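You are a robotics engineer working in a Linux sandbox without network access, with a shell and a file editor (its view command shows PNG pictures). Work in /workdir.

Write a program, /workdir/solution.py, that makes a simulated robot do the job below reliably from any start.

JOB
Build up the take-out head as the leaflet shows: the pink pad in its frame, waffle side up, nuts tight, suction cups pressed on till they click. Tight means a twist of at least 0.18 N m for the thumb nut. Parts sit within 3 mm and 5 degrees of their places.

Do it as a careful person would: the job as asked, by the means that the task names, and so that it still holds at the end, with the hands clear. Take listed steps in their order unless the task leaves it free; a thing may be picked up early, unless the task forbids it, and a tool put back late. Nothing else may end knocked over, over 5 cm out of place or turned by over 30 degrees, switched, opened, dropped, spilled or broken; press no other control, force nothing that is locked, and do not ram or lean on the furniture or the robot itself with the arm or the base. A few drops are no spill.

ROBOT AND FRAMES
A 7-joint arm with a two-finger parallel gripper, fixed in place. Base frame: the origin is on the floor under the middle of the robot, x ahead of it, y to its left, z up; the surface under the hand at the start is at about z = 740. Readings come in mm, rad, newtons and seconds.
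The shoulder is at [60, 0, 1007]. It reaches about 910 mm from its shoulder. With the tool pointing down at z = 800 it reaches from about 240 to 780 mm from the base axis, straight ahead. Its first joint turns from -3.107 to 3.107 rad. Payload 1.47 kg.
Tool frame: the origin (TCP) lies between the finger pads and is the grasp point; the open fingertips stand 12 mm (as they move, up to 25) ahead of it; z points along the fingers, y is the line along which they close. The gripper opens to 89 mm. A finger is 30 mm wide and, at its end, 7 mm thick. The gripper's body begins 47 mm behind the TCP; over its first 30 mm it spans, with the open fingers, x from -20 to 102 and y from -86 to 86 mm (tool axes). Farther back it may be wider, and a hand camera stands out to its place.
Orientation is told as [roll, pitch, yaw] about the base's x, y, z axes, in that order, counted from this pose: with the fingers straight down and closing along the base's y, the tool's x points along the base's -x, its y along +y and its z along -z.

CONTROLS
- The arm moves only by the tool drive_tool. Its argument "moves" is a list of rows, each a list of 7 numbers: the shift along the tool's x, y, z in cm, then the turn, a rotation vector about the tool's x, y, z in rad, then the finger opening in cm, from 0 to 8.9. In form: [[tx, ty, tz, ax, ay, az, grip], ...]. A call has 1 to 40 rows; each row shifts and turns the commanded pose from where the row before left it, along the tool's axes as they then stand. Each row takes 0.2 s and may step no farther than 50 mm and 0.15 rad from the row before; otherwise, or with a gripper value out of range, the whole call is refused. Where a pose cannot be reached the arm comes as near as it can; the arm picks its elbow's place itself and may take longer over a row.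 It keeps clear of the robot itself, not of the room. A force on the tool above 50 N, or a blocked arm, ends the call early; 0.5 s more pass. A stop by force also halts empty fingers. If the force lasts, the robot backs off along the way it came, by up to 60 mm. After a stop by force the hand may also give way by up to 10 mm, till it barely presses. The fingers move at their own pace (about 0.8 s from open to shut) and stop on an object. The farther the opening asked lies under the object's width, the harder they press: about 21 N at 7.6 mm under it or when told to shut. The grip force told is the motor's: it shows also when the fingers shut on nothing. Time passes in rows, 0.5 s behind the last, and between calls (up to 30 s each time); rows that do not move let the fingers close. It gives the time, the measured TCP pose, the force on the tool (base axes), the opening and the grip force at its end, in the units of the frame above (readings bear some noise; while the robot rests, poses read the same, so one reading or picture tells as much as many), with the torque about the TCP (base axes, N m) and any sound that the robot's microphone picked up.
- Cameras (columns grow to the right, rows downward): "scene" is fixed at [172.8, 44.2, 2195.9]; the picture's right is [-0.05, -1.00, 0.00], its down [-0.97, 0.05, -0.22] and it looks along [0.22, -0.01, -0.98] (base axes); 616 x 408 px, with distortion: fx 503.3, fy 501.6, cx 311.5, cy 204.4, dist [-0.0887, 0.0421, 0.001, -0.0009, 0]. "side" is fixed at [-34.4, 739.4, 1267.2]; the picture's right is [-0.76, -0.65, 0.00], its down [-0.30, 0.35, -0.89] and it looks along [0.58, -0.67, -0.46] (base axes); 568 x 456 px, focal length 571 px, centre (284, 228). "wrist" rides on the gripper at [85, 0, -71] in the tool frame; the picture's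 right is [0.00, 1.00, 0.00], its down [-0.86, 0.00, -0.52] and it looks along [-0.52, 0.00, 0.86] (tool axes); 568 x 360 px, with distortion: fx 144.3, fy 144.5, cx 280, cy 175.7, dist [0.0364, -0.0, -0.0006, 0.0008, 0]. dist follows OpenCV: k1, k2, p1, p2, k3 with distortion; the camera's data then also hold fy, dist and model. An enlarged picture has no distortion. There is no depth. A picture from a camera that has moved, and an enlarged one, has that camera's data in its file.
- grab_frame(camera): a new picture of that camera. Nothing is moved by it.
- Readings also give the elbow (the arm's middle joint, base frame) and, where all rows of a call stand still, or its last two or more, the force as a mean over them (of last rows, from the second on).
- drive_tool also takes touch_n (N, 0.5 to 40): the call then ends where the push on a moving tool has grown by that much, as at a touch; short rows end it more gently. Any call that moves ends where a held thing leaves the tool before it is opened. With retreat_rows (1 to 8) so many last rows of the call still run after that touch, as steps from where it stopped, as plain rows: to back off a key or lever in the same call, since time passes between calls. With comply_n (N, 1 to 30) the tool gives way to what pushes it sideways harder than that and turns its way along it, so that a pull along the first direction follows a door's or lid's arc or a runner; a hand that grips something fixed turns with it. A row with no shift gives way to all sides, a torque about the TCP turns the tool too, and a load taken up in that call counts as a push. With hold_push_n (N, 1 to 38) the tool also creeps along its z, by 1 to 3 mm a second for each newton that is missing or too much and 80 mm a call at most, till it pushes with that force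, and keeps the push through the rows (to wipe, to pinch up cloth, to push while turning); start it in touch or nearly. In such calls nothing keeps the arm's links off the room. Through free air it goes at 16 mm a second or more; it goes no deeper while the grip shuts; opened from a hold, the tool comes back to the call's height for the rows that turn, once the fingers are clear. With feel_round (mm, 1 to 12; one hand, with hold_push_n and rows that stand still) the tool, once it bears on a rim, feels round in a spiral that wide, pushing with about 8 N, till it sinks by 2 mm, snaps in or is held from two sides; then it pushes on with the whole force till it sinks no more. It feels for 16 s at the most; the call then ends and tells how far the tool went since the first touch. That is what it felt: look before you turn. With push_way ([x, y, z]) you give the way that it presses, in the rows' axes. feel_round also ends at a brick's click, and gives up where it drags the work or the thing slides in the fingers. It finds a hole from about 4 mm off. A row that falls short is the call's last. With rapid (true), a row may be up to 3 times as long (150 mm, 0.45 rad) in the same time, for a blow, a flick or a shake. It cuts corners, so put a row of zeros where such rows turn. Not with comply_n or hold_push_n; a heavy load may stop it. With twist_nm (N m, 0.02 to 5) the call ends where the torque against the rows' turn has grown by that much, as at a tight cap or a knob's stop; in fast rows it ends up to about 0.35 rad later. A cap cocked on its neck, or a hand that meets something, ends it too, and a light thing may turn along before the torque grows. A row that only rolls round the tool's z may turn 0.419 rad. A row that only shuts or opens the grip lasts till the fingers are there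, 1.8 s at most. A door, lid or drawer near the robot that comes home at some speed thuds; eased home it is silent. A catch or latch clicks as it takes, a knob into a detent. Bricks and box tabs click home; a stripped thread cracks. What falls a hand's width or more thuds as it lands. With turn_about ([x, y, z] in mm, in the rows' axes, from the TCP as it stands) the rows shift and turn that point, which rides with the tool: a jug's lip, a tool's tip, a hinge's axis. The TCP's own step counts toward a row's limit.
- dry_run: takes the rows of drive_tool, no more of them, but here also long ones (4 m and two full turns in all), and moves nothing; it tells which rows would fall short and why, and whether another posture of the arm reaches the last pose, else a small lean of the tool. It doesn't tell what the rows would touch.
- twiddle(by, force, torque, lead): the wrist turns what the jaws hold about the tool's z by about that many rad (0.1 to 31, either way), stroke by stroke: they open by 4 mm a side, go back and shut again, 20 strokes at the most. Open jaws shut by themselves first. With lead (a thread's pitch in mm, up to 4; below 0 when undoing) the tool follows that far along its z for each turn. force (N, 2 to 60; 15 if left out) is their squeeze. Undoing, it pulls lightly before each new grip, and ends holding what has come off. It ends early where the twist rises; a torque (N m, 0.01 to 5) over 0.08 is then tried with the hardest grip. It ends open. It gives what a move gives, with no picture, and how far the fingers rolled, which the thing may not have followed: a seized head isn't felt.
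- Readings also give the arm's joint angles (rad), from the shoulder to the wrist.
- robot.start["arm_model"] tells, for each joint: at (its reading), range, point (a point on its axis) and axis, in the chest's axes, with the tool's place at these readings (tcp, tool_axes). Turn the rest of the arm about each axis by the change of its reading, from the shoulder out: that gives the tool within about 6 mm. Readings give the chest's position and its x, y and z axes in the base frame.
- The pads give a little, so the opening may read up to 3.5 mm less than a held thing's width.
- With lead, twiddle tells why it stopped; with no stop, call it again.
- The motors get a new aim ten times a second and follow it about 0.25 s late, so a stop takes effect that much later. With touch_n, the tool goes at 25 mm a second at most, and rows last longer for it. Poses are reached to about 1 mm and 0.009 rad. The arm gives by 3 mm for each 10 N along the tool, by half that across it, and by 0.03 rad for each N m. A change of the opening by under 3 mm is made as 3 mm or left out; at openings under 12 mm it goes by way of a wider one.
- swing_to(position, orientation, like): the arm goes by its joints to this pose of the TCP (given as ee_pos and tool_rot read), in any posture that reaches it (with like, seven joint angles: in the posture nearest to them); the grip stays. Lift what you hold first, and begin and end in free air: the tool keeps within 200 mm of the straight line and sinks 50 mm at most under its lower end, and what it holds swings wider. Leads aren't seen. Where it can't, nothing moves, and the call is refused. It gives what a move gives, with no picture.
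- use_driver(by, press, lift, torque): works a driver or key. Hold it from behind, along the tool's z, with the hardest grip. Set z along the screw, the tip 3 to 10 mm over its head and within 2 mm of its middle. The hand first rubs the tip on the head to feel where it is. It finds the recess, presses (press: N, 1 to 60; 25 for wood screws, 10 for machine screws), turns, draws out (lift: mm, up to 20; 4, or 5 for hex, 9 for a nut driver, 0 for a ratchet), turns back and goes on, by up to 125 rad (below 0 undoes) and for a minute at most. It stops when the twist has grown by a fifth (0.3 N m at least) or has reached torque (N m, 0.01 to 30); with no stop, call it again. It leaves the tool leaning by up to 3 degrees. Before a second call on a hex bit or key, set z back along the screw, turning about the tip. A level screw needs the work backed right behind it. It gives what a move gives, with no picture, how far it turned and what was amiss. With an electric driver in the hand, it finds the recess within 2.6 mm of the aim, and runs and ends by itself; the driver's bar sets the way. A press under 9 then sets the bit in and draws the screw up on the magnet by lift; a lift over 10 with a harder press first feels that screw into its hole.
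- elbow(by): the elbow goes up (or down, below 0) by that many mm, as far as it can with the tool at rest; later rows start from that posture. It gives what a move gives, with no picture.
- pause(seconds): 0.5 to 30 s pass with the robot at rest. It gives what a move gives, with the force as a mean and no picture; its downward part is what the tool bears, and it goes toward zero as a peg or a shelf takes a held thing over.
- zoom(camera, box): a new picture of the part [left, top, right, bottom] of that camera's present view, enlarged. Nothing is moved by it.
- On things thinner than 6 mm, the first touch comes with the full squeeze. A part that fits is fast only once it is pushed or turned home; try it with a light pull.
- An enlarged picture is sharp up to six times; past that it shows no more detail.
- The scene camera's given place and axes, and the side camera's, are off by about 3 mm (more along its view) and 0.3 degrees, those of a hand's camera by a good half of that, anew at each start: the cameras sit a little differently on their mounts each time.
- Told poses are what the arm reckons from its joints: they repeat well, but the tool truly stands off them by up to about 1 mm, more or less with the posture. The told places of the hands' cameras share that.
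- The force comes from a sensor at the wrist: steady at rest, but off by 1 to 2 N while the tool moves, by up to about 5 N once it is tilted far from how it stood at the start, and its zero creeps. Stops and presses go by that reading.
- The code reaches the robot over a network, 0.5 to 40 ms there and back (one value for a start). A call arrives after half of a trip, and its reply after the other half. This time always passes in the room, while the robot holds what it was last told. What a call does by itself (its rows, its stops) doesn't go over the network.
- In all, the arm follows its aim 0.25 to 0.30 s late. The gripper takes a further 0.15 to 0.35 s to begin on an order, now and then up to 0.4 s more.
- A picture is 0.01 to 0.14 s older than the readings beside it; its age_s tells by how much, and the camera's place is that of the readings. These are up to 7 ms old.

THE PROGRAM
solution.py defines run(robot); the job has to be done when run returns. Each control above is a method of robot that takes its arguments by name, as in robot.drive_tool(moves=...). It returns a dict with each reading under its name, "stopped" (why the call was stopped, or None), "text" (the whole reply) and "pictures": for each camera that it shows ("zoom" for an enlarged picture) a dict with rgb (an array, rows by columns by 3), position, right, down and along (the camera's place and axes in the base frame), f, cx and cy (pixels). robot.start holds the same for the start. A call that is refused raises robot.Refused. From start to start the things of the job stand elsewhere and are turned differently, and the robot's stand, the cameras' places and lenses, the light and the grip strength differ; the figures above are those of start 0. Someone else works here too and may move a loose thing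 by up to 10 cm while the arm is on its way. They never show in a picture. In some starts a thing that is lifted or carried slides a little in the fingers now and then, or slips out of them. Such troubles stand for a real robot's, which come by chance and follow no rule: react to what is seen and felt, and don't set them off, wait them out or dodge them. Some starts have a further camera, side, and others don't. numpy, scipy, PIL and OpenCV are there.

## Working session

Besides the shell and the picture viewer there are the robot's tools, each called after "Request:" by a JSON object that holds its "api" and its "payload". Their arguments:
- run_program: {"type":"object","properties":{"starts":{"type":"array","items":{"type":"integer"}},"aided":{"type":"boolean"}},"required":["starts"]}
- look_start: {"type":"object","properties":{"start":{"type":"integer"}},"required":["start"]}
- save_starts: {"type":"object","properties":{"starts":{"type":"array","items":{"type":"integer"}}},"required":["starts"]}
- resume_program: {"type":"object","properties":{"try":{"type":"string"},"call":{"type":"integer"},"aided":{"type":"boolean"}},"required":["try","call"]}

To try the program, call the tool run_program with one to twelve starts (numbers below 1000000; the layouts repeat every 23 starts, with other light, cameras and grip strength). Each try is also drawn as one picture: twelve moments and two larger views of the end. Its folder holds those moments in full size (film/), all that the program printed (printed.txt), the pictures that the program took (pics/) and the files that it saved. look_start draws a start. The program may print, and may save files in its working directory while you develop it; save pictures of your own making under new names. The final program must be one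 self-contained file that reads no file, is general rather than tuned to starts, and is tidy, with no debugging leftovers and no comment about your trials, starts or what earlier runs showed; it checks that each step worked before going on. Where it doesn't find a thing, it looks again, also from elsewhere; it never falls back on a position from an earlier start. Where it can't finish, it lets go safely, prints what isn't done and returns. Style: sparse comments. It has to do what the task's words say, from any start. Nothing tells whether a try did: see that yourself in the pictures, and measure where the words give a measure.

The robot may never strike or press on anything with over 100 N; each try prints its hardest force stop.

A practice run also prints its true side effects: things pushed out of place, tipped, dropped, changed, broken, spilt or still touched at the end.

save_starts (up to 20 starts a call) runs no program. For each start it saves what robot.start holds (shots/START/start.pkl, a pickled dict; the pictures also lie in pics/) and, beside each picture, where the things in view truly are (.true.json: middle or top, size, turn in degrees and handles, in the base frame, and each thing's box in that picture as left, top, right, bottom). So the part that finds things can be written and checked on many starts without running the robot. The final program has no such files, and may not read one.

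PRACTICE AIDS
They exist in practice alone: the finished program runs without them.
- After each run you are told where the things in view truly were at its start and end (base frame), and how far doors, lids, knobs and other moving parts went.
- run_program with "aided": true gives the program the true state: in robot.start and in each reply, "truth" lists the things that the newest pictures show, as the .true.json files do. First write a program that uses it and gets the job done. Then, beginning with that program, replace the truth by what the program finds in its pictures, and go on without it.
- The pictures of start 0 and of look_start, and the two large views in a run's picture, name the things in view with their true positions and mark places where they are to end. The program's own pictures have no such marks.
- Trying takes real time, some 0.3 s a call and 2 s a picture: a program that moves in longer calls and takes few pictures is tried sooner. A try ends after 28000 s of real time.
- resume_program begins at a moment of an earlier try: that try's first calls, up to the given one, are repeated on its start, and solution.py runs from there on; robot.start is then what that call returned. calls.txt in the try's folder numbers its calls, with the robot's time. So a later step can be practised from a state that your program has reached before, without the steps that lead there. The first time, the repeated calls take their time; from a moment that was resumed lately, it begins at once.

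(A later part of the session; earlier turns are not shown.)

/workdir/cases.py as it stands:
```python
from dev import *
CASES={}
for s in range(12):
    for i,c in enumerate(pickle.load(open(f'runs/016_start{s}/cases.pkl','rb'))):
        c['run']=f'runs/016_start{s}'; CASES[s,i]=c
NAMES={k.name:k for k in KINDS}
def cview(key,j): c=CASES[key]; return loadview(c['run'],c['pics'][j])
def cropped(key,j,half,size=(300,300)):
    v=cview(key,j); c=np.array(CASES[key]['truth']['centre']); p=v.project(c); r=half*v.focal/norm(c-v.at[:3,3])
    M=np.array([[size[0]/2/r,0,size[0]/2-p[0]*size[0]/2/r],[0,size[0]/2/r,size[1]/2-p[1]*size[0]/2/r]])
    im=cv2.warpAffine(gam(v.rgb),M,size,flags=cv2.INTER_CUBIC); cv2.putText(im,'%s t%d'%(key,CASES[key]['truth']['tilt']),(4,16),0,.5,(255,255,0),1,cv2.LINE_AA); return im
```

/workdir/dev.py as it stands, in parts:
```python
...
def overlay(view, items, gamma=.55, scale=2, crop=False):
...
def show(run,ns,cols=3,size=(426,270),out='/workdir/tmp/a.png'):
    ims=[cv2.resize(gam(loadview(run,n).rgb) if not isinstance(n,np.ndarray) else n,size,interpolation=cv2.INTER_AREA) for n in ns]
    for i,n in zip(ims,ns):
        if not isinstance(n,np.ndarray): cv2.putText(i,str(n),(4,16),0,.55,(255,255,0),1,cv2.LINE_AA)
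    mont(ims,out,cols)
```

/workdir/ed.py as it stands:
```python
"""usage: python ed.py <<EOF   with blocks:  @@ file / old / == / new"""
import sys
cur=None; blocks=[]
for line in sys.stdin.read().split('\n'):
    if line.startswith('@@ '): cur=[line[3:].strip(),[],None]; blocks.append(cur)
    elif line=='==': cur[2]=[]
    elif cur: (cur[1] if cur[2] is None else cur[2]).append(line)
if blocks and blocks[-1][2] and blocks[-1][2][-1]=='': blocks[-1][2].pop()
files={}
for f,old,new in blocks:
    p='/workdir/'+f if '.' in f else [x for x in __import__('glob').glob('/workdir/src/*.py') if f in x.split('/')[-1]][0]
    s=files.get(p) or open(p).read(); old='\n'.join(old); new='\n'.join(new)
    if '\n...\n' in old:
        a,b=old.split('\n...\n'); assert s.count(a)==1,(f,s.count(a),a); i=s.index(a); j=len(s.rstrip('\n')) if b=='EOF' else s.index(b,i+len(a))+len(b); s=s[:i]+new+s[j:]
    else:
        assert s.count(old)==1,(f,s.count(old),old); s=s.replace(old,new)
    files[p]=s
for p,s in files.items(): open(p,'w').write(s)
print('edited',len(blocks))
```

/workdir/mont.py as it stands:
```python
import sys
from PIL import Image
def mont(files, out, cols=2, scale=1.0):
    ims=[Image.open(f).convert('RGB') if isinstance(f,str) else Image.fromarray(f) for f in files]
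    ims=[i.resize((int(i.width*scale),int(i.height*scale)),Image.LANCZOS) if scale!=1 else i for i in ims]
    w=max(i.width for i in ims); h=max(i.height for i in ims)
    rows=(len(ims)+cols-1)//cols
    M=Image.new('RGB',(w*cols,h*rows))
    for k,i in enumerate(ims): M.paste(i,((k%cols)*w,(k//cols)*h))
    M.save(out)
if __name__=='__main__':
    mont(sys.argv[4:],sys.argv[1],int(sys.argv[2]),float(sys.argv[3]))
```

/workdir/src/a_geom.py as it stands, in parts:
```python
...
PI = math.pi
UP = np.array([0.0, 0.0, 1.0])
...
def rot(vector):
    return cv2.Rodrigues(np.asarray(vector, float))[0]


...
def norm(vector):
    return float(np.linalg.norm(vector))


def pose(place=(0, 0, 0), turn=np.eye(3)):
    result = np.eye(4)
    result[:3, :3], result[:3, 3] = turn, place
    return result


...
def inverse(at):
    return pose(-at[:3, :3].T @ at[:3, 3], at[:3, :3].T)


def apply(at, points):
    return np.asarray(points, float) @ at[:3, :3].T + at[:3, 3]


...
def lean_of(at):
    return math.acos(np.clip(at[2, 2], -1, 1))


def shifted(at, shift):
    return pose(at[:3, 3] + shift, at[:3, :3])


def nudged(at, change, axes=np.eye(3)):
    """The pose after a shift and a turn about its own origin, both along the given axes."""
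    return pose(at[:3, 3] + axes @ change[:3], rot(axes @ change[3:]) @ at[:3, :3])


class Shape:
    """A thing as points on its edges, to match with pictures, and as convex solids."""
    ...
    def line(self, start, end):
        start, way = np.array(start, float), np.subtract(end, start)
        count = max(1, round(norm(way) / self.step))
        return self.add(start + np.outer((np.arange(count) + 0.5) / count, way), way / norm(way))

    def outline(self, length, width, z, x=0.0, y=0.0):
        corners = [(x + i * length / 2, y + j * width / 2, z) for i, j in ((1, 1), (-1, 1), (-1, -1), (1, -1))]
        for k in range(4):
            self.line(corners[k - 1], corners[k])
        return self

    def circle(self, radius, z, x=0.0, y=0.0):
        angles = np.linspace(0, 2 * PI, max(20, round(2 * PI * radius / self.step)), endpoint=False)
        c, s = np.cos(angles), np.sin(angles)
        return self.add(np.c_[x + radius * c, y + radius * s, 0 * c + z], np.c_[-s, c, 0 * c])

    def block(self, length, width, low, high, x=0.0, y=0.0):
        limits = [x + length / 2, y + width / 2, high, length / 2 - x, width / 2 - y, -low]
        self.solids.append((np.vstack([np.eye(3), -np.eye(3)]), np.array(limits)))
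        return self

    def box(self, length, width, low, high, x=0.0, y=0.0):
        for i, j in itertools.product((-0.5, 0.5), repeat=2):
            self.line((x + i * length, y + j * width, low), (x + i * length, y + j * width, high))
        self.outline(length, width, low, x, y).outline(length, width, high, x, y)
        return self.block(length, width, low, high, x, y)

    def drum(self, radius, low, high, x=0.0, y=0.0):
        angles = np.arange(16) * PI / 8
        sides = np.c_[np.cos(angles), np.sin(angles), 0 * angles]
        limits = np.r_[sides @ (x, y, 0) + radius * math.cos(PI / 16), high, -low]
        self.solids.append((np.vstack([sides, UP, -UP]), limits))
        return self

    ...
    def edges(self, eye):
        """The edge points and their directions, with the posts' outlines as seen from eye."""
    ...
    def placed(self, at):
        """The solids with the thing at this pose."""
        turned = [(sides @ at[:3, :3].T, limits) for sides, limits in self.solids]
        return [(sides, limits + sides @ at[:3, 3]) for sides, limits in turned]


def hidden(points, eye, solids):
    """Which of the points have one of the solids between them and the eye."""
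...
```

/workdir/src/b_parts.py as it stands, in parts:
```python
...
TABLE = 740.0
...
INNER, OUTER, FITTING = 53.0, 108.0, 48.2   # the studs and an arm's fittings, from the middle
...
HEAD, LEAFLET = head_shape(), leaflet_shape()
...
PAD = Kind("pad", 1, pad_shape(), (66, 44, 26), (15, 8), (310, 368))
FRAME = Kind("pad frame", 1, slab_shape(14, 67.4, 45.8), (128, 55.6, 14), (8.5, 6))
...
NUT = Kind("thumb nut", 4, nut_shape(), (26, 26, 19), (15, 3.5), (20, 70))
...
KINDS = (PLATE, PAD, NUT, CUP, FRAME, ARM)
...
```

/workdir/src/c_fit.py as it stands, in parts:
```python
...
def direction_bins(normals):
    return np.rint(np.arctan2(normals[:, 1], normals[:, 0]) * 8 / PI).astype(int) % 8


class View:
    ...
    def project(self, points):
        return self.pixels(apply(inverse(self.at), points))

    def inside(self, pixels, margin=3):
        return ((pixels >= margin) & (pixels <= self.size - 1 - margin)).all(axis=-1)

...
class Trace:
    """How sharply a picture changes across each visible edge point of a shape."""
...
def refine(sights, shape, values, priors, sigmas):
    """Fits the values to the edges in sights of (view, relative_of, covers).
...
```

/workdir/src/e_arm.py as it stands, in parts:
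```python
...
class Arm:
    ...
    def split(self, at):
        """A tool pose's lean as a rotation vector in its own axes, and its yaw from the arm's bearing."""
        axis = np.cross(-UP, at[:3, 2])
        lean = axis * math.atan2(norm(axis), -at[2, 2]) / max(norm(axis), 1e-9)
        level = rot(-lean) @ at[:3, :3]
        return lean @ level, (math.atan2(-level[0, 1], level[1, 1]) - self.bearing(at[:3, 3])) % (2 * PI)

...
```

View /workdir/tmp/a.png

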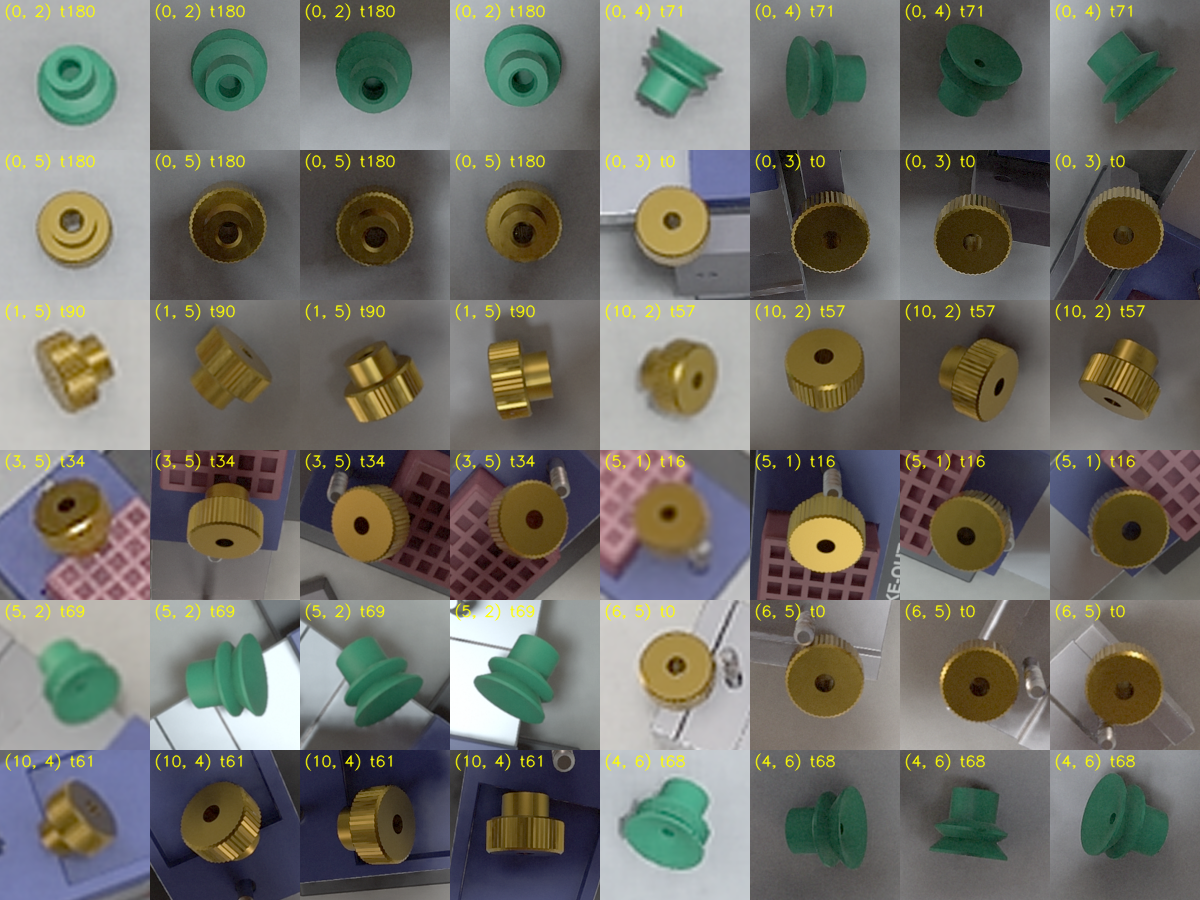

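View /workdir/tmp/b.png

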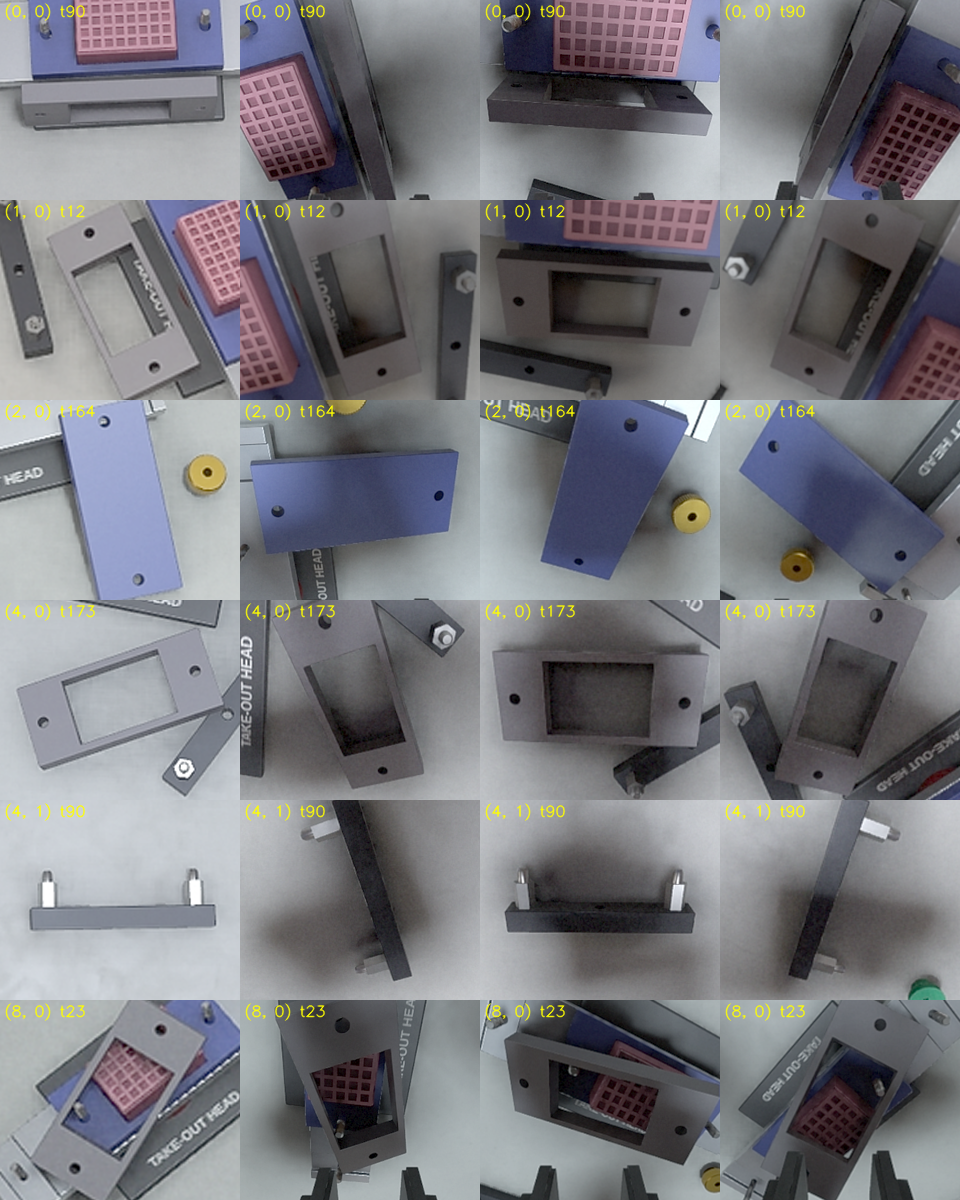

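```bash
cd /workdir && cp -r src tmp/src_015 && python ed.py <<'E'
@@ geom
def clearance(points, solids):
...
EOF
==
def distances(points, solids):
    """How far each point lies from the solids; below zero inside."""
    result = np.full(points.shape[:-1], 1e3)
    for sides, limits in solids:
        result = np.minimum(result, (points @ sides.T - limits).max(axis=-1))
    return result


def clearance(points, solids):
    return distances(points, solids).min()

@@ parts
def slab_shape(height, length, width):
...
    shape.step = 4.0
==
def slab_shape(height, length, width, through):
    shape = Shape().box(127.9, 55.3, 0, height).outline(length, width, height)
    for x, z in itertools.product((-INNER, INNER), (0, height)):
        shape.circle(3.6, z, x)
    return shape.outline(length, width, 0) if through else shape


def pad_shape():
    shape = Shape().box(65.8, 44.1, 1.7, 22.4).outline(63.5, 41.5, 26).block(63.5, 41.5, 0, 26)
    shape.step = 4.0
@@ parts
    shape = Shape().box(119.5, 19.4, 0, 14).circle(3.6, 14)
==
    shape = Shape().box(119.5, 19.4, 0, 14).circle(3.6, 14).circle(3.6, 0)
@@ parts
            shape.line(corners[k - 1], corners[k])
        shape.drum(6.4, 14, 29.8, x)
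==
            shape.line(corners[k - 1], corners[k]).line((*corners[k][:2], 16), corners[k])
        shape.drum(6.2, 14, 29.8, x)
@@ parts
.circle(3.27, 19).circle(9, 0)
==
.circle(3.27, 19).circle(3.27, 0).circle(9, 0)
@@ parts
.drum(8, 8, 21).circle(7.85, 0)
==
.drum(8, 8, 21).circle(7.85, 0).circle(3.5, 0)
@@ parts
slab_shape(12, 67.2, 45.1)
==
slab_shape(12, 67.2, 45.1, False)
@@ parts
slab_shape(14, 67.4, 45.8)
==
slab_shape(14, 67.4, 45.8, True)
E
cat > loc.py <<'E'
def attitudes(kind):
    """Turns that cover the ways in which a part may come to lie."""
    if kind.round:
        return [rot(UP * yaw) @ rot((0, lean, 0)) for lean in np.linspace(0, PI, 13)
                for yaw in np.linspace(0, 2 * PI, max(1, round(24 * math.sin(lean))), endpoint=False)]
    pitches = np.arange(-6, 7) * PI / 12 if kind is PAD else np.arange(-3, 4) * 0.2
    rolls = np.arange(-6, 6 if kind is FRAME else 18) * PI / 12
    yaws = np.linspace(0, PI, 18 if kind is PAD else 30, endpoint=False)
    return Rotation.from_euler("xyz", list(itertools.product(rolls, pitches, yaws))).as_matrix()


def template(view, shape, at, most):
    """Some of the shape's edge points that face the camera, their directions in the view, and how many each stands for."""
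    eye = apply(inverse(at), view.at[:3, 3])
    points, tangents = shape.edges(eye)
    rows = np.linspace(0, len(points) - 1, min(len(points), most)).astype(int)
    share, rows = len(points) / len(rows), rows[~hidden(points[rows], eye, shape.solids)]
    along = view.project(apply(at, points[rows] + 0.1 * tangents[rows])) - view.project(apply(at, points[rows]))
    return points[rows], direction_bins(along[:, ::-1] * (1, -1)), share

def evidence(view, place, cell):
    blur = round(max(BL * cell * view.focal / norm(place - view.at[:3, 3]), 1.0), 1)
    return np.minimum(view.edges(blur) * blur * GAIN, 1) - BIAS
BL,GAIN,BIAS=0.6,1.2,0.35
def rough_poses(views, kind, place, reach, solids, count):
    middle = UP * kind.height / 2
    cell = norm(kind.corners[0] - middle) / 17
    spans = np.ceil(np.array([reach, reach, 45]) / cell).astype(int)
    centre = np.array([*place[:2], TABLE + 48])
    grid = centre + cell * np.stack(np.mgrid[tuple(slice(-n - 17, n + 18) for n in spans)], axis=-1)
    taken = np.minimum(distances(grid, solids), grid[..., 2] - TABLE + 2)
    volumes = []
    for view in views:
        pixels = view.project(grid)
        columns, rows = np.moveaxis(np.clip(pixels + 0.5, 0, view.size - 1).astype(int), -1, 0)
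        volume = evidence(view, centre, cell)[:, rows, columns] * (view.inside(pixels) & (taken > 1))
        volumes.append((60 * (volume - (taken < -1 - cell))).astype(np.int16))
    results, size = [], 2 * spans + 1
    for turn in attitudes(kind):
        total, at = np.zeros(size, np.int16), pose(centre - 30 * UP - turn @ middle, turn)
        for view, volume in zip(views, volumes):
            points, bins, _ = template(view, kind.shape, at, 110)
            for (i, j, k), direction in zip(np.rint((points - middle) @ turn.T / cell).astype(int) + 17, bins):
                total += volume[direction, i:i + size[0], j:j + size[1], k:k + size[2]]
        top = np.array(np.unravel_index(total.argmax(), size))
        results.append((total.max(), pose(centre + cell * (top - spans) - turn @ middle, turn)))
    results.sort(key=lambda r: -r[0])
    return results[:count], cell
E
cat > t15.py <<'E'
from cases import *
import sys,time
exec(open('loc.py').read())
def world(key):
    c=CASES[key]; sol=HEAD.placed(c['head'])
    for n,at in c['built']+c['loose']: sol+=NAMES[n].shape.placed(at)
    return sol
keys=[k for k,c in CASES.items() if len(c['pics'])>=3 and c['kind'].split()[-1] in sys.argv[1].split(',')]
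for key in keys[:int(sys.argv[2])]:
    c=CASES[key]; kind=NAMES[c['kind']]; views=[cview(key,j) for j in range(1,len(c['pics']))]; t=c['truth']; ctr=np.array(t['centre'])
    t0=time.time(); res,cell=rough_poses(views,kind,ctr+(7,-5,0),16 if kind.round else 30,world(key),200)
    ok=[i for i,(s,at) in enumerate(res) if norm(apply(at,UP*kind.height/2)-ctr)<3*cell and min(abs(math.degrees(lean_of(at))-t['tilt']),abs(180-math.degrees(lean_of(at))-t['tilt']) if kind is FRAME else 99)<14]
    s,at=res[0]
    print(key,kind.name[-5:],'t',t['tilt'],'top',s,np.round(apply(at,UP*kind.height/2)-ctr),round(math.degrees(lean_of(at))),'rank',ok[:1],res[ok[0]][0] if ok else '','%.0fs'%(time.time()-t0),flush=True)
E
python t15.py nut,cup 30 > tmp/o1.txt & python t15.py frame,plate,pad 6 > tmp/o2.txt; wait; cat tmp/o1.txt tmp/o2.txt
```

```text
edited 8
(0, 2) n cup t 180 top 9626 [-1.  0. -0.] 180 rank [0] 9626 6s
(0, 3) b nut t 0 top 4703 [-2.  1.  2.] 0 rank [0] 4703 7s
(0, 4) n cup t 71 top 3990 [-1.  1. -0.] 75 rank [0] 3990 6s
(0, 5) b nut t 180 top 8094 [-0. -0.  1.] 180 rank [0] 8094 7s
(0, 6) n cup t 71 top 6182 [-1.  0.  1.] 75 rank [0] 6182 6s
(1, 3) b nut t 180 top 7618 [-0. -1.  1.] 180 rank [0] 7618 7s
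(1, 4) n cup t 71 top 5538 [ 1. -1. -0.] 75 rank [0] 5538 5s
(1, 5) b nut t 90 top 3662 [-2. -0. -0.] 90 rank [0] 3662 5s
(1, 6) n cup t 180 top 9335 [-1. -1. -0.] 180 rank [0] 9335 6s
(2, 4) b nut t 0 top 6761 [-0. -1.  2.] 15 rank []  6s
(2, 5) n cup t 71 top 6448 [-1.  0.  1.] 75 rank [0] 6448 5s
(2, 6) b nut t 0 top 5035 [-2. -1.  2.] 15 rank [1] 4852 7s
(2, 7) n cup t 71 top 5829 [-1.  0.  1.] 75 rank [0] 5829 6s
(2, 8) b nut t 0 top 6022 [-2. -1.  1.] 15 rank [1] 5750 6s
(2, 9) n cup t 71 top 5204 [-1.  0. -0.] 75 rank [0] 5204 5s
(3, 3) b nut t 0 top 5467 [-2. -1. -1.] 15 rank [1] 5340 7s
(3, 4) n cup t 180 top 8031 [-1.  0. -2.] 180 rank [0] 8031 5s
(3, 5) b nut t 34 top 4657 [-0. -0. -3.] 30 rank [0] 4657 6s
(3, 6) b nut t 0 top 5691 [-2. -1. -1.] 15 rank [3] 5558 4s
(4, 3) b nut t 180 top 7853 [-0.  1.  1.] 180 rank [0] 7853 6s
(4, 4) n cup t 71 top 4416 [1. 0. 1.] 75 rank [0] 4416 5s
(4, 5) b nut t 180 top 8891 [ 1. -0.  1.] 180 rank [0] 8891 7s
(4, 6) n cup t 68 top 5016 [2. 0. 1.] 75 rank [0] 5016 4s
(5, 1) b nut t 16 top 5748 [1. 1. 1.] 15 rank [0] 5748 5s
(5, 2) n cup t 69 top 5738 [-1.  0.  1.] 75 rank [0] 5738 5s
(5, 3) b nut t 0 top 5854 [-0.  1.  2.] 0 rank [0] 5854 6s
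(5, 4) n cup t 0 top 5490 [-1.  1.  2.] 0 rank [0] 5490 5s
(6, 3) b nut t 0 top 6076 [-2. -1.  2.] 15 rank [4] 5821 7s
(6, 4) n cup t 71 top 4409 [-1. -1. -0.] 75 rank [0] 4409 4s
(6, 5) b nut t 0 top 4879 [-0. -3.  2.] 15 rank [1] 4827 5s
(0, 0) frame t 90 top 6897 [-1. -1.  4.] 90 rank [0] 6897 9s
(1, 0) frame t 12 top 6016 [-1. -1. -2.] 15 rank [0] 6016 8s
(2, 0) plate t 164 top 5331 [-1. -1. -1.] 169 rank [0] 5331 16s
(2, 2) pad t 180 top 3453 [-0. -0.  3.] 0 rank [1] 3120 35s
(3, 0) frame t 180 top 4560 [ 3. -1. -0.] 15 rank [4] 4311 8s
(4, 0) frame t 173 top 6250 [-1. -1. -3.] 0 rank [0] 6250 7s
```

```bash
cd /workdir && cat > loc.py <<'E'
def attitudes(kind):
    """Turns that cover the ways in which a part may come to lie."""
    if kind.round:
        return [rot(UP * yaw) @ rot((0, lean, 0)) for lean in np.linspace(0, PI, 13)
                for yaw in np.linspace(0, 2 * PI, max(1, round(24 * math.sin(lean))), endpoint=False)]
    pitches = np.arange(-6, 7) * PI / 12 if kind is PAD else np.arange(-3, 4) * 0.2
    rolls = np.arange(-6, 6 if kind is FRAME else 18) * PI / 12
    yaws = np.linspace(0, PI, 12 if kind is PAD else 30, endpoint=False)
    return Rotation.from_euler("xyz", list(itertools.product(rolls, pitches, yaws))).as_matrix()


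def template(view, shape, at, most):
    """Some of the shape's edge points that face the camera, and their directions in the view."""
    eye = apply(inverse(at), view.at[:3, 3])
    points, tangents = shape.edges(eye)
    rows = np.linspace(0, len(points) - 1, min(len(points), most)).astype(int)
    rows = rows[~hidden(points[rows], eye, shape.solids)]
    along = view.project(apply(at, points[rows] + 0.1 * tangents[rows])) - view.project(apply(at, points[rows]))
    return points[rows], direction_bins(along[:, ::-1] * (1, -1))


def evidence(view, points, directions, cell):
    """How much the view speaks for or against an edge within a cell's width of each point."""
    blur = round(max(1.0, 0.6 * cell * view.focal / norm(points.reshape(-1, 3).mean(axis=0) - view.at[:3, 3])))
    pixels = view.project(points)
    columns, rows = np.moveaxis(np.clip(pixels + 0.5, 0, view.size - 1).astype(int), -1, 0)
    return (np.minimum(1.2 * blur * view.edges(blur)[directions, rows, columns], 1) - 0.35) * view.inside(pixels)


def rough_poses(views, kind, place, reach, solids):
    """The best poses on a coarse grid, two for each range of leans."""
    cell, centre = kind.radius / 17, np.array([*place[:2], TABLE + 48])
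    spans = np.ceil(np.array([reach, reach, 45]) / cell).astype(int)
    grid = centre + cell * np.stack(np.mgrid[tuple(slice(-n - 17, n + 18) for n in spans)], axis=-1)
    free = np.minimum(distances(grid, solids), grid[..., 2] - TABLE + 2)
    volumes = [(60 * (evidence(view, grid, slice(8), cell) * (free > 1) - (free < -1 - cell))).astype(np.int16) for view in views]
    ranges, size = [[] for _ in range(7)], 2 * spans + 1
    for turn in attitudes(kind):
        total, at = np.zeros(size, np.int16), pose(centre - turn @ kind.middle, turn)
        for view, volume in zip(views, volumes):
            points, directions = template(view, kind.shape, shifted(at, -25 * UP), 110)
            for (i, j, k), direction in zip(np.rint((points - kind.middle) @ turn.T / cell).astype(int) + 17, directions):
                total += volume[direction, i:i + size[0], j:j + size[1], k:k + size[2]]
        top = np.array(np.unravel_index(total.argmax(), size))
        ranges[round(lean_of(at) * 6 / PI)].append((total.max(), shifted(at, cell * (top - spans))))
    return [at for found in ranges for _, at in sorted(found, key=lambda pair: -pair[0])[:2]]


def climb(views, kind, at):
    """Betters a rough pose by trying smaller and smaller changes to it."""
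    random, centred = np.random.default_rng(0), at @ pose(kind.middle)
    for cell in kind.radius / 17 * 0.8 ** np.arange(7):
        changes = random.normal(size=(250, 6)) * cell * np.repeat([0.6, 1.2 / kind.radius], 3) * np.linspace(0, 1.5, 250)[:, None]
        turns = Rotation.from_rotvec(changes[:, 3:]).as_matrix() @ centred[:3, :3]
        scores = 0
        for view in views:
            points, directions = template(view, kind.shape, centred @ pose(-kind.middle), 300)
            moved = (points - kind.middle) @ turns.transpose(0, 2, 1) + centred[:3, 3] + changes[:, None, :3]
            scores = scores + evidence(view, moved, directions, cell).sum(axis=1)
        centred = nudged(centred, changes[scores.argmax()])
    return centred @ pose(-kind.middle)


def locate(views, kind, place, reach, solids):
    """The pose of a part that lies any way up within reach of this place, and how well it matches the views."""
    results = []
    for rough in rough_poses(views, kind, place, reach, solids):
        guess = climb(views, kind, rough)
        sights = [(view, lambda change, view=view: inverse(view.at) @ nudged(guess, change), solids) for view in views]
        change, match, share = refine(sights, kind.shape, np.zeros(6), np.zeros(6), (3, 3, 3, 0.1, 0.1, 0.1))
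        at = nudged(guess, change)
        seen = sum(len(Trace(view, kind.shape, inverse(view.at) @ at, solids, 2).points) for view in views)
        results.append(((match - 0.4) * seen, at, match * min(1, 2 * share)))
    return sorted(results, key=lambda result: -result[0])
for kind in KINDS:
    kind.middle = UP * kind.height / 2; kind.radius = norm(kind.corners[0] - kind.middle)
E
cat > t15.py <<'E'
from cases import *
import sys,time
exec(open('loc.py').read())
def world(key):
    c=CASES[key]; sol=HEAD.placed(c['head'])
    for n,at in c['built']+c['loose']: sol+=NAMES[n].shape.placed(at)
    return sol
keys=[k for k,c in CASES.items() if len(c['pics'])>=3 and c['kind'].split()[-1] in sys.argv[1].split(',')]
out={}
for key in keys[:int(sys.argv[2])]:
    c=CASES[key]; kind=NAMES[c['kind']]; views=[cview(key,j) for j in range(1,len(c['pics']))]; t=c['truth']; ctr=np.array(t['centre'])
    t0=time.time(); res=locate(views,kind,ctr+(7,-5,0),16 if kind.round else 30,world(key)); out[key]=res
    s,at,m=res[0]; other=next(((s2,at2,m2) for s2,at2,m2 in res if at2[:3,2]@at[:3,2]<.9 and not (kind is FRAME and at2[:3,2]@at[:3,2]<-.9)),res[-1])
    print(key,kind.name[-3:],'t%d/%d'%(t['tilt'],math.degrees(lean_of(at))),*np.round(apply(at,kind.middle)-ctr).astype(int),'s%d m%.2f'%(s,m),'next s%d m%.2f t%d'%(other[0],other[2],math.degrees(lean_of(other[1]))),'%.0fs'%(time.time()-t0),flush=True)
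pickle.dump(out,open('tmp/loc_%s.pkl'%sys.argv[1][:3],'wb'))
E
export OMP_NUM_THREADS=1 OPENBLAS_NUM_THREADS=1; timeout 570 python t15.py nut,cup 100 > tmp/o1.txt & timeout 570 python t15.py frame,plate,pad,arm 100 > tmp/o2.txt; wait; cat tmp/o1.txt tmp/o2.txt
```

```text
(0, 2) cup t180/179 -1 0 1 s302 m0.93 next s115 m0.78 t14 10s
(0, 3) nut t0/0 -1 1 1 s196 m0.84 next s18 m0.43 t165 11s
(0, 4) cup t71/71 0 1 1 s218 m0.84 next s-17 m0.36 t107 8s
(0, 5) nut t180/0 -1 0 -6 s162 m0.77 next s143 m0.62 t176 12s
(0, 6) cup t71/70 -1 0 0 s223 m0.85 next s-23 m0.35 t107 9s
(1, 3) nut t180/178 0 -1 1 s165 m0.66 next s154 m0.75 t0 12s
(1, 4) cup t71/68 0 -1 -2 s223 m0.84 next s66 m0.54 t107 10s
(1, 5) nut t90/88 -1 -1 0 s175 m0.71 next s13 m0.43 t80 11s
(1, 6) cup t180/179 -1 -1 1 s272 m0.88 next s101 m0.73 t17 10s
(2, 4) nut t0/0 -1 0 1 s212 m0.88 next s60 m0.49 t171 10s
(2, 5) cup t71/71 0 0 1 s235 m0.87 next s-25 m0.35 t108 10s
(2, 6) nut t0/7 -1 0 1 s104 m0.71 next s64 m0.54 t79 10s
(2, 7) cup t71/71 0 0 1 s228 m0.86 next s-19 m0.36 t144 10s
(2, 8) nut t0/1 -1 0 1 s181 m0.81 next s74 m0.52 t172 12s
(2, 9) cup t71/70 -1 0 1 s244 m0.89 next s68 m0.63 t12 9s
(3, 3) nut t0/0 -1 0 -2 s152 m0.74 next s21 m0.44 t164 11s
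(3, 4) cup t180/179 0 0 -3 s252 m0.84 next s55 m0.55 t26 10s
(3, 5) nut t34/33 0 0 -4 s208 m0.87 next s24 m0.44 t143 10s
(3, 6) nut t0/0 -1 0 -2 s172 m0.79 next s24 m0.44 t164 11s
(4, 3) nut t180/177 0 2 1 s176 m0.67 next s167 m0.78 t0 11s
(4, 4) cup t71/70 0 1 1 s250 m0.90 next s0 m0.40 t107 6s
(4, 5) nut t180/176 2 0 1 s198 m0.71 next s113 m0.65 t20 10s
(4, 6) cup t68/68 1 1 1 s243 m0.88 next s-16 m0.36 t97 10s
(5, 1) nut t16/16 0 0 1 s202 m0.84 next s0 m0.40 t155 10s
(5, 2) cup t69/69 -1 0 2 s128 m0.65 next s11 m0.30 t92 8s
(5, 3) nut t0/2 0 1 2 s170 m0.79 next s55 m0.49 t174 10s
(5, 4) cup t0/0 0 1 2 s166 m0.93 next s-19 m0.36 t165 9s
(6, 3) nut t0/0 -1 -1 2 s192 m0.83 next s35 m0.46 t168 11s
(6, 4) cup t71/70 0 0 1 s252 m0.91 next s-7 m0.38 t109 10s
(6, 5) nut t0/0 0 -1 1 s187 m0.83 next s51 m0.48 t170 11s
(6, 6) cup t71/71 -1 -1 0 s233 m0.90 next s-42 m0.31 t115 11s
(6, 7) nut t180/176 0 0 2 s116 m0.58 next s112 m0.65 t1 9s
(6, 8) cup t180/179 -1 -1 0 s284 m0.90 next s110 m0.75 t13 10s
(7, 2) nut t180/0 0 0 -7 s179 m0.81 next s161 m0.65 t175 11s
(7, 3) cup t180/179 0 0 0 s297 m0.92 next s107 m0.74 t9 10s
(7, 4) nut t180/176 -1 0 1 s162 m0.65 next s116 m0.67 t1 10s
(7, 5) nut t0/1 0 0 1 s173 m0.79 next s29 m0.45 t170 10s
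(7, 6) cup t71/69 0 0 -1 s129 m0.78 next s60 m0.59 t106 7s
(8, 2) nut t0/0 0 -1 2 s211 m0.88 next s58 m0.49 t172 11s
(8, 3) cup t71/71 1 -1 2 s203 m0.81 next s-42 m0.27 t3 8s
(8, 4) nut t0/1 0 0 1 s178 m0.80 next s55 m0.49 t171 10s
(8, 5) cup t0/0 0 -1 1 s158 m0.90 next s0 m0.40 t158 8s
(8, 6) nut t0/0 1 -1 2 s221 m0.90 next s56 m0.49 t171 8s
(9, 5) nut t90/88 0 0 1 s170 m0.70 next s16 m0.43 t169 10s
(9, 6) cup t71/71 0 0 1 s232 m0.87 next s41 m0.50 t100 10s
(9, 7) nut t0/0 1 0 1 s207 m0.87 next s118 m0.58 t178 12s
(9, 8) cup t71/68 0 0 -1 s174 m0.74 next s44 m0.49 t108 8s
(9, 10) cup t68/68 0 -1 1 s214 m0.84 next s-21 m0.34 t20 8s
(10, 2) nut t57/57 0 0 1 s205 m0.81 next s43 m0.47 t171 11s
(10, 3) cup t71/71 0 0 1 s215 m0.87 next s-35 m0.32 t112 8s
(10, 4) nut t61/61 0 0 1 s188 m0.77 next s-2 m0.39 t14 12s
(10, 5) cup t71/70 0 0 0 s229 m0.87 next s-1 m0.40 t109 10s
(10, 6) nut t0/0 0 0 2 s216 m0.89 next s69 m0.51 t170 9s
(10, 7) cup t180/179 0 0 0 s247 m0.83 next s106 m0.74 t16 10s
(0, 0) ame t90/88 -1 1 0 s619 m0.88 next s359 m0.85 t0 12s
(0, 1) arm t0/0 -1 0 0 s525 m0.86 next s370 m0.90 t177 30s
(1, 0) ame t12/12 0 -1 0 s660 m0.93 next s12 m0.42 t76 10s
(1, 1) arm t0/0 0 -1 0 s487 m0.81 next s328 m0.84 t179 30s
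(1, 2) arm t0/0 0 -1 0 s489 m0.83 next s324 m0.88 t179 30s
(2, 0) ate t164/164 0 0 0 s472 m0.95 next s341 m0.68 t15 18s
(2, 1) arm t0/0 -1 0 1 s576 m0.89 next s389 m0.93 t178 31s
(2, 2) pad t180/179 0 0 1 s244 m0.88 next s74 m0.46 t0 32s
(2, 3) arm t0/0 0 0 0 s597 m0.90 next s422 m0.96 t179 31s
(3, 0) ame t180/0 1 1 -1 s608 m0.90 next s16 m0.41 t28 13s
(3, 1) arm t0/0 2 0 -1 s455 m0.79 next s338 m0.86 t178 29s
(3, 2) arm t0/0 0 0 -4 s430 m0.77 next s320 m0.83 t178 30s
(4, 0) ame t173/7 1 1 1 s654 m0.91 next s156 m0.55 t90 12s
(4, 1) arm t90/87 1 0 1 s591 m0.91 next s158 m0.61 t178 32s
(4, 2) arm t0/0 0 1 0 s513 m0.84 next s349 m0.86 t173 30s
(5, 0) ame t0/0 -1 1 0 s583 m0.89 next s-40 m0.36 t86 11s
(6, 0) ame t180/0 0 -1 0 s624 m0.91 next s-67 m0.34 t69 12s
(6, 1) arm t0/0 -1 -1 1 s514 m0.83 next s387 m0.91 t178 27s
(6, 2) arm t0/0 -1 -1 0 s515 m0.84 next s383 m0.93 t179 31s
(7, 0) arm t0/0 0 0 1 s523 m0.84 next s393 m0.93 t179 32s
(7, 1) arm t90/90 -1 0 1 s445 m0.79 next s110 m0.54 t169 31s
(8, 0) ame t23/23 1 0 1 s611 m0.95 next s118 m0.50 t79 10s
(8, 1) arm t0/0 1 -1 1 s560 m0.88 next s412 m0.96 t179 28s
```

```bash
cd /workdir && cat > t16.py <<'E'
from cases import *
res=pickle.load(open('tmp/loc_nut.pkl','rb'))
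ims=[]
for key in [(0,5),(6,7),(1,5),(2,6)]:
    want=CASES[key]['truth']['tilt']
    s,at,m=next(r for r in res[key] if abs(math.degrees(lean_of(r[1]))-want)<10)
    for j in (1,2,3):
        ims.append(cv2.resize(overlay(cview(key,j),[(NUT.shape,at,())],scale=4,crop=True),(330,300)))
mont(ims,'tmp/a.png',3)
E
python t16.py
```

```text
(no output)
```

View /workdir/tmp/a.png

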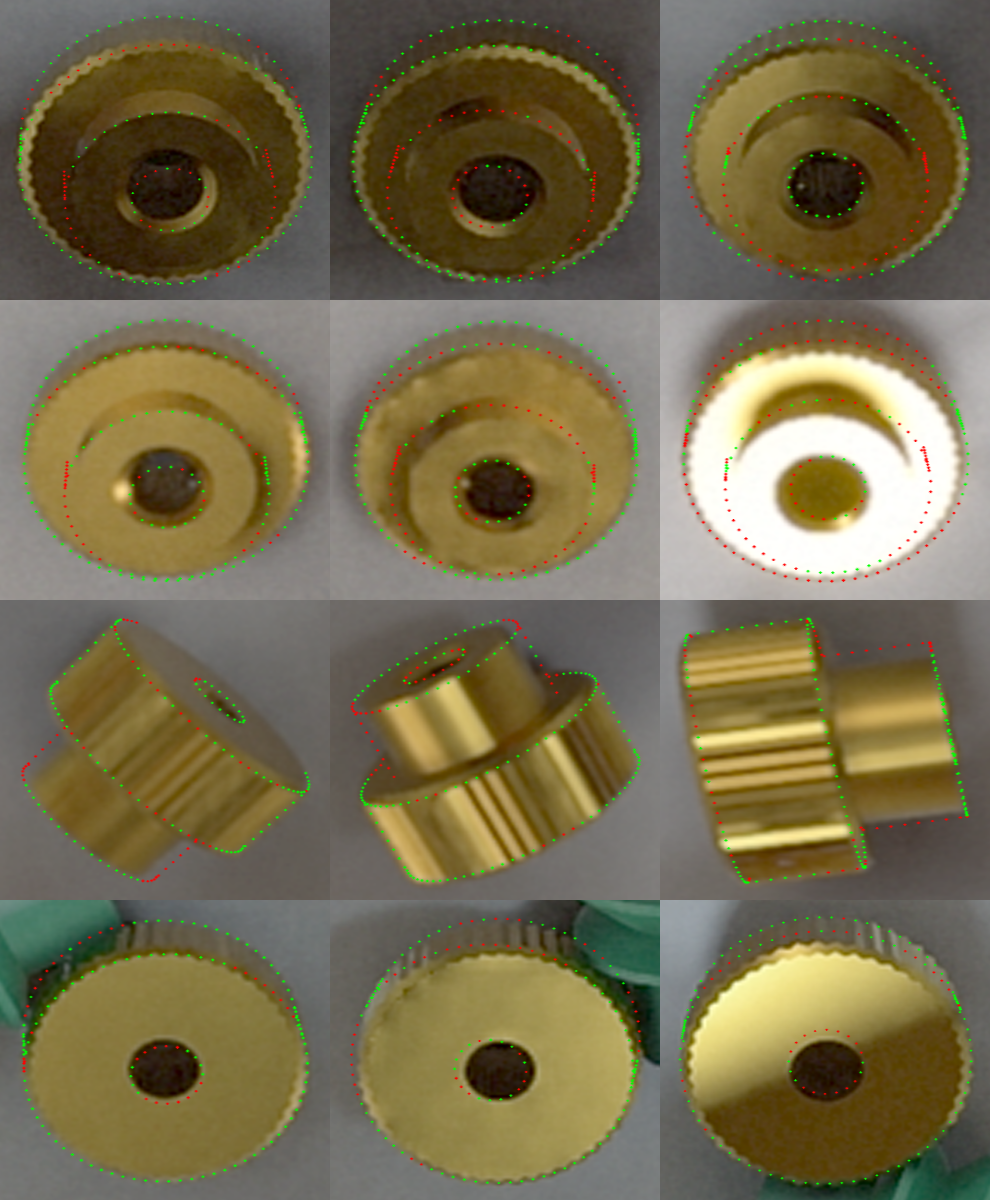

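```bash
cd /workdir; grep -n "IN_HAND\|turned" runs/016_start8/log.txt | cut -c1-200 | head -6; grep -h "IN_HAND" runs/015_start*/log.txt | awk '{print $NF}' | tr -d ')' | sort -n | awk '{a[NR]=$1} END{print NR, a[1],a[3],a[6],a[10],a[20],a[40],a[int(NR/2)]}'; grep -n -B3 "IN_HAND" runs/016_start8/log.txt | grep zoom | head -4
```

```text
84:IN_HAND [0.0 0.0 24.7 y-3.142 l0.005] -> ([-0.6 0.0 24.7 y-3.142 l0.005] 0.93)
90:IN_HAND [-0.6 0.0 24.7 y-3.142 l0.005] -> ([-0.5 0.0 24.5 y-3.142 l0.007] 0.96)
122:IN_HAND [0.4 0.0 31.0 y-3.142 l0.006] -> ([0.2 -0.0 31.0 y3.142 l0.006] 0.6)
128:IN_HAND [0.2 -0.0 31.0 y3.142 l0.006] -> ([0.2 0.0 31.2 y3.142 l0.007] 0.34)
129:TROUBLE in lay the pad turned in the fingers
154:IN_HAND [0.2 0.0 30.7 y3.142 l0.000] -> ([0.1 -0.5 30.7 y3.142 l0.000] 0.65)
319 0.32 0.35 0.43 0.47 0.55 0.59 0.73
83-  #59 zoom wrist pic 19
89-  #63 zoom wrist pic 20
121-  #86 zoom wrist pic 23
127-  #90 zoom wrist pic 24
```

```bash
cd /workdir && python - <<'E'
from dev import *
show('runs/016_start8',[23,24],2,(568,360))
E
```

```text
(no output)
```

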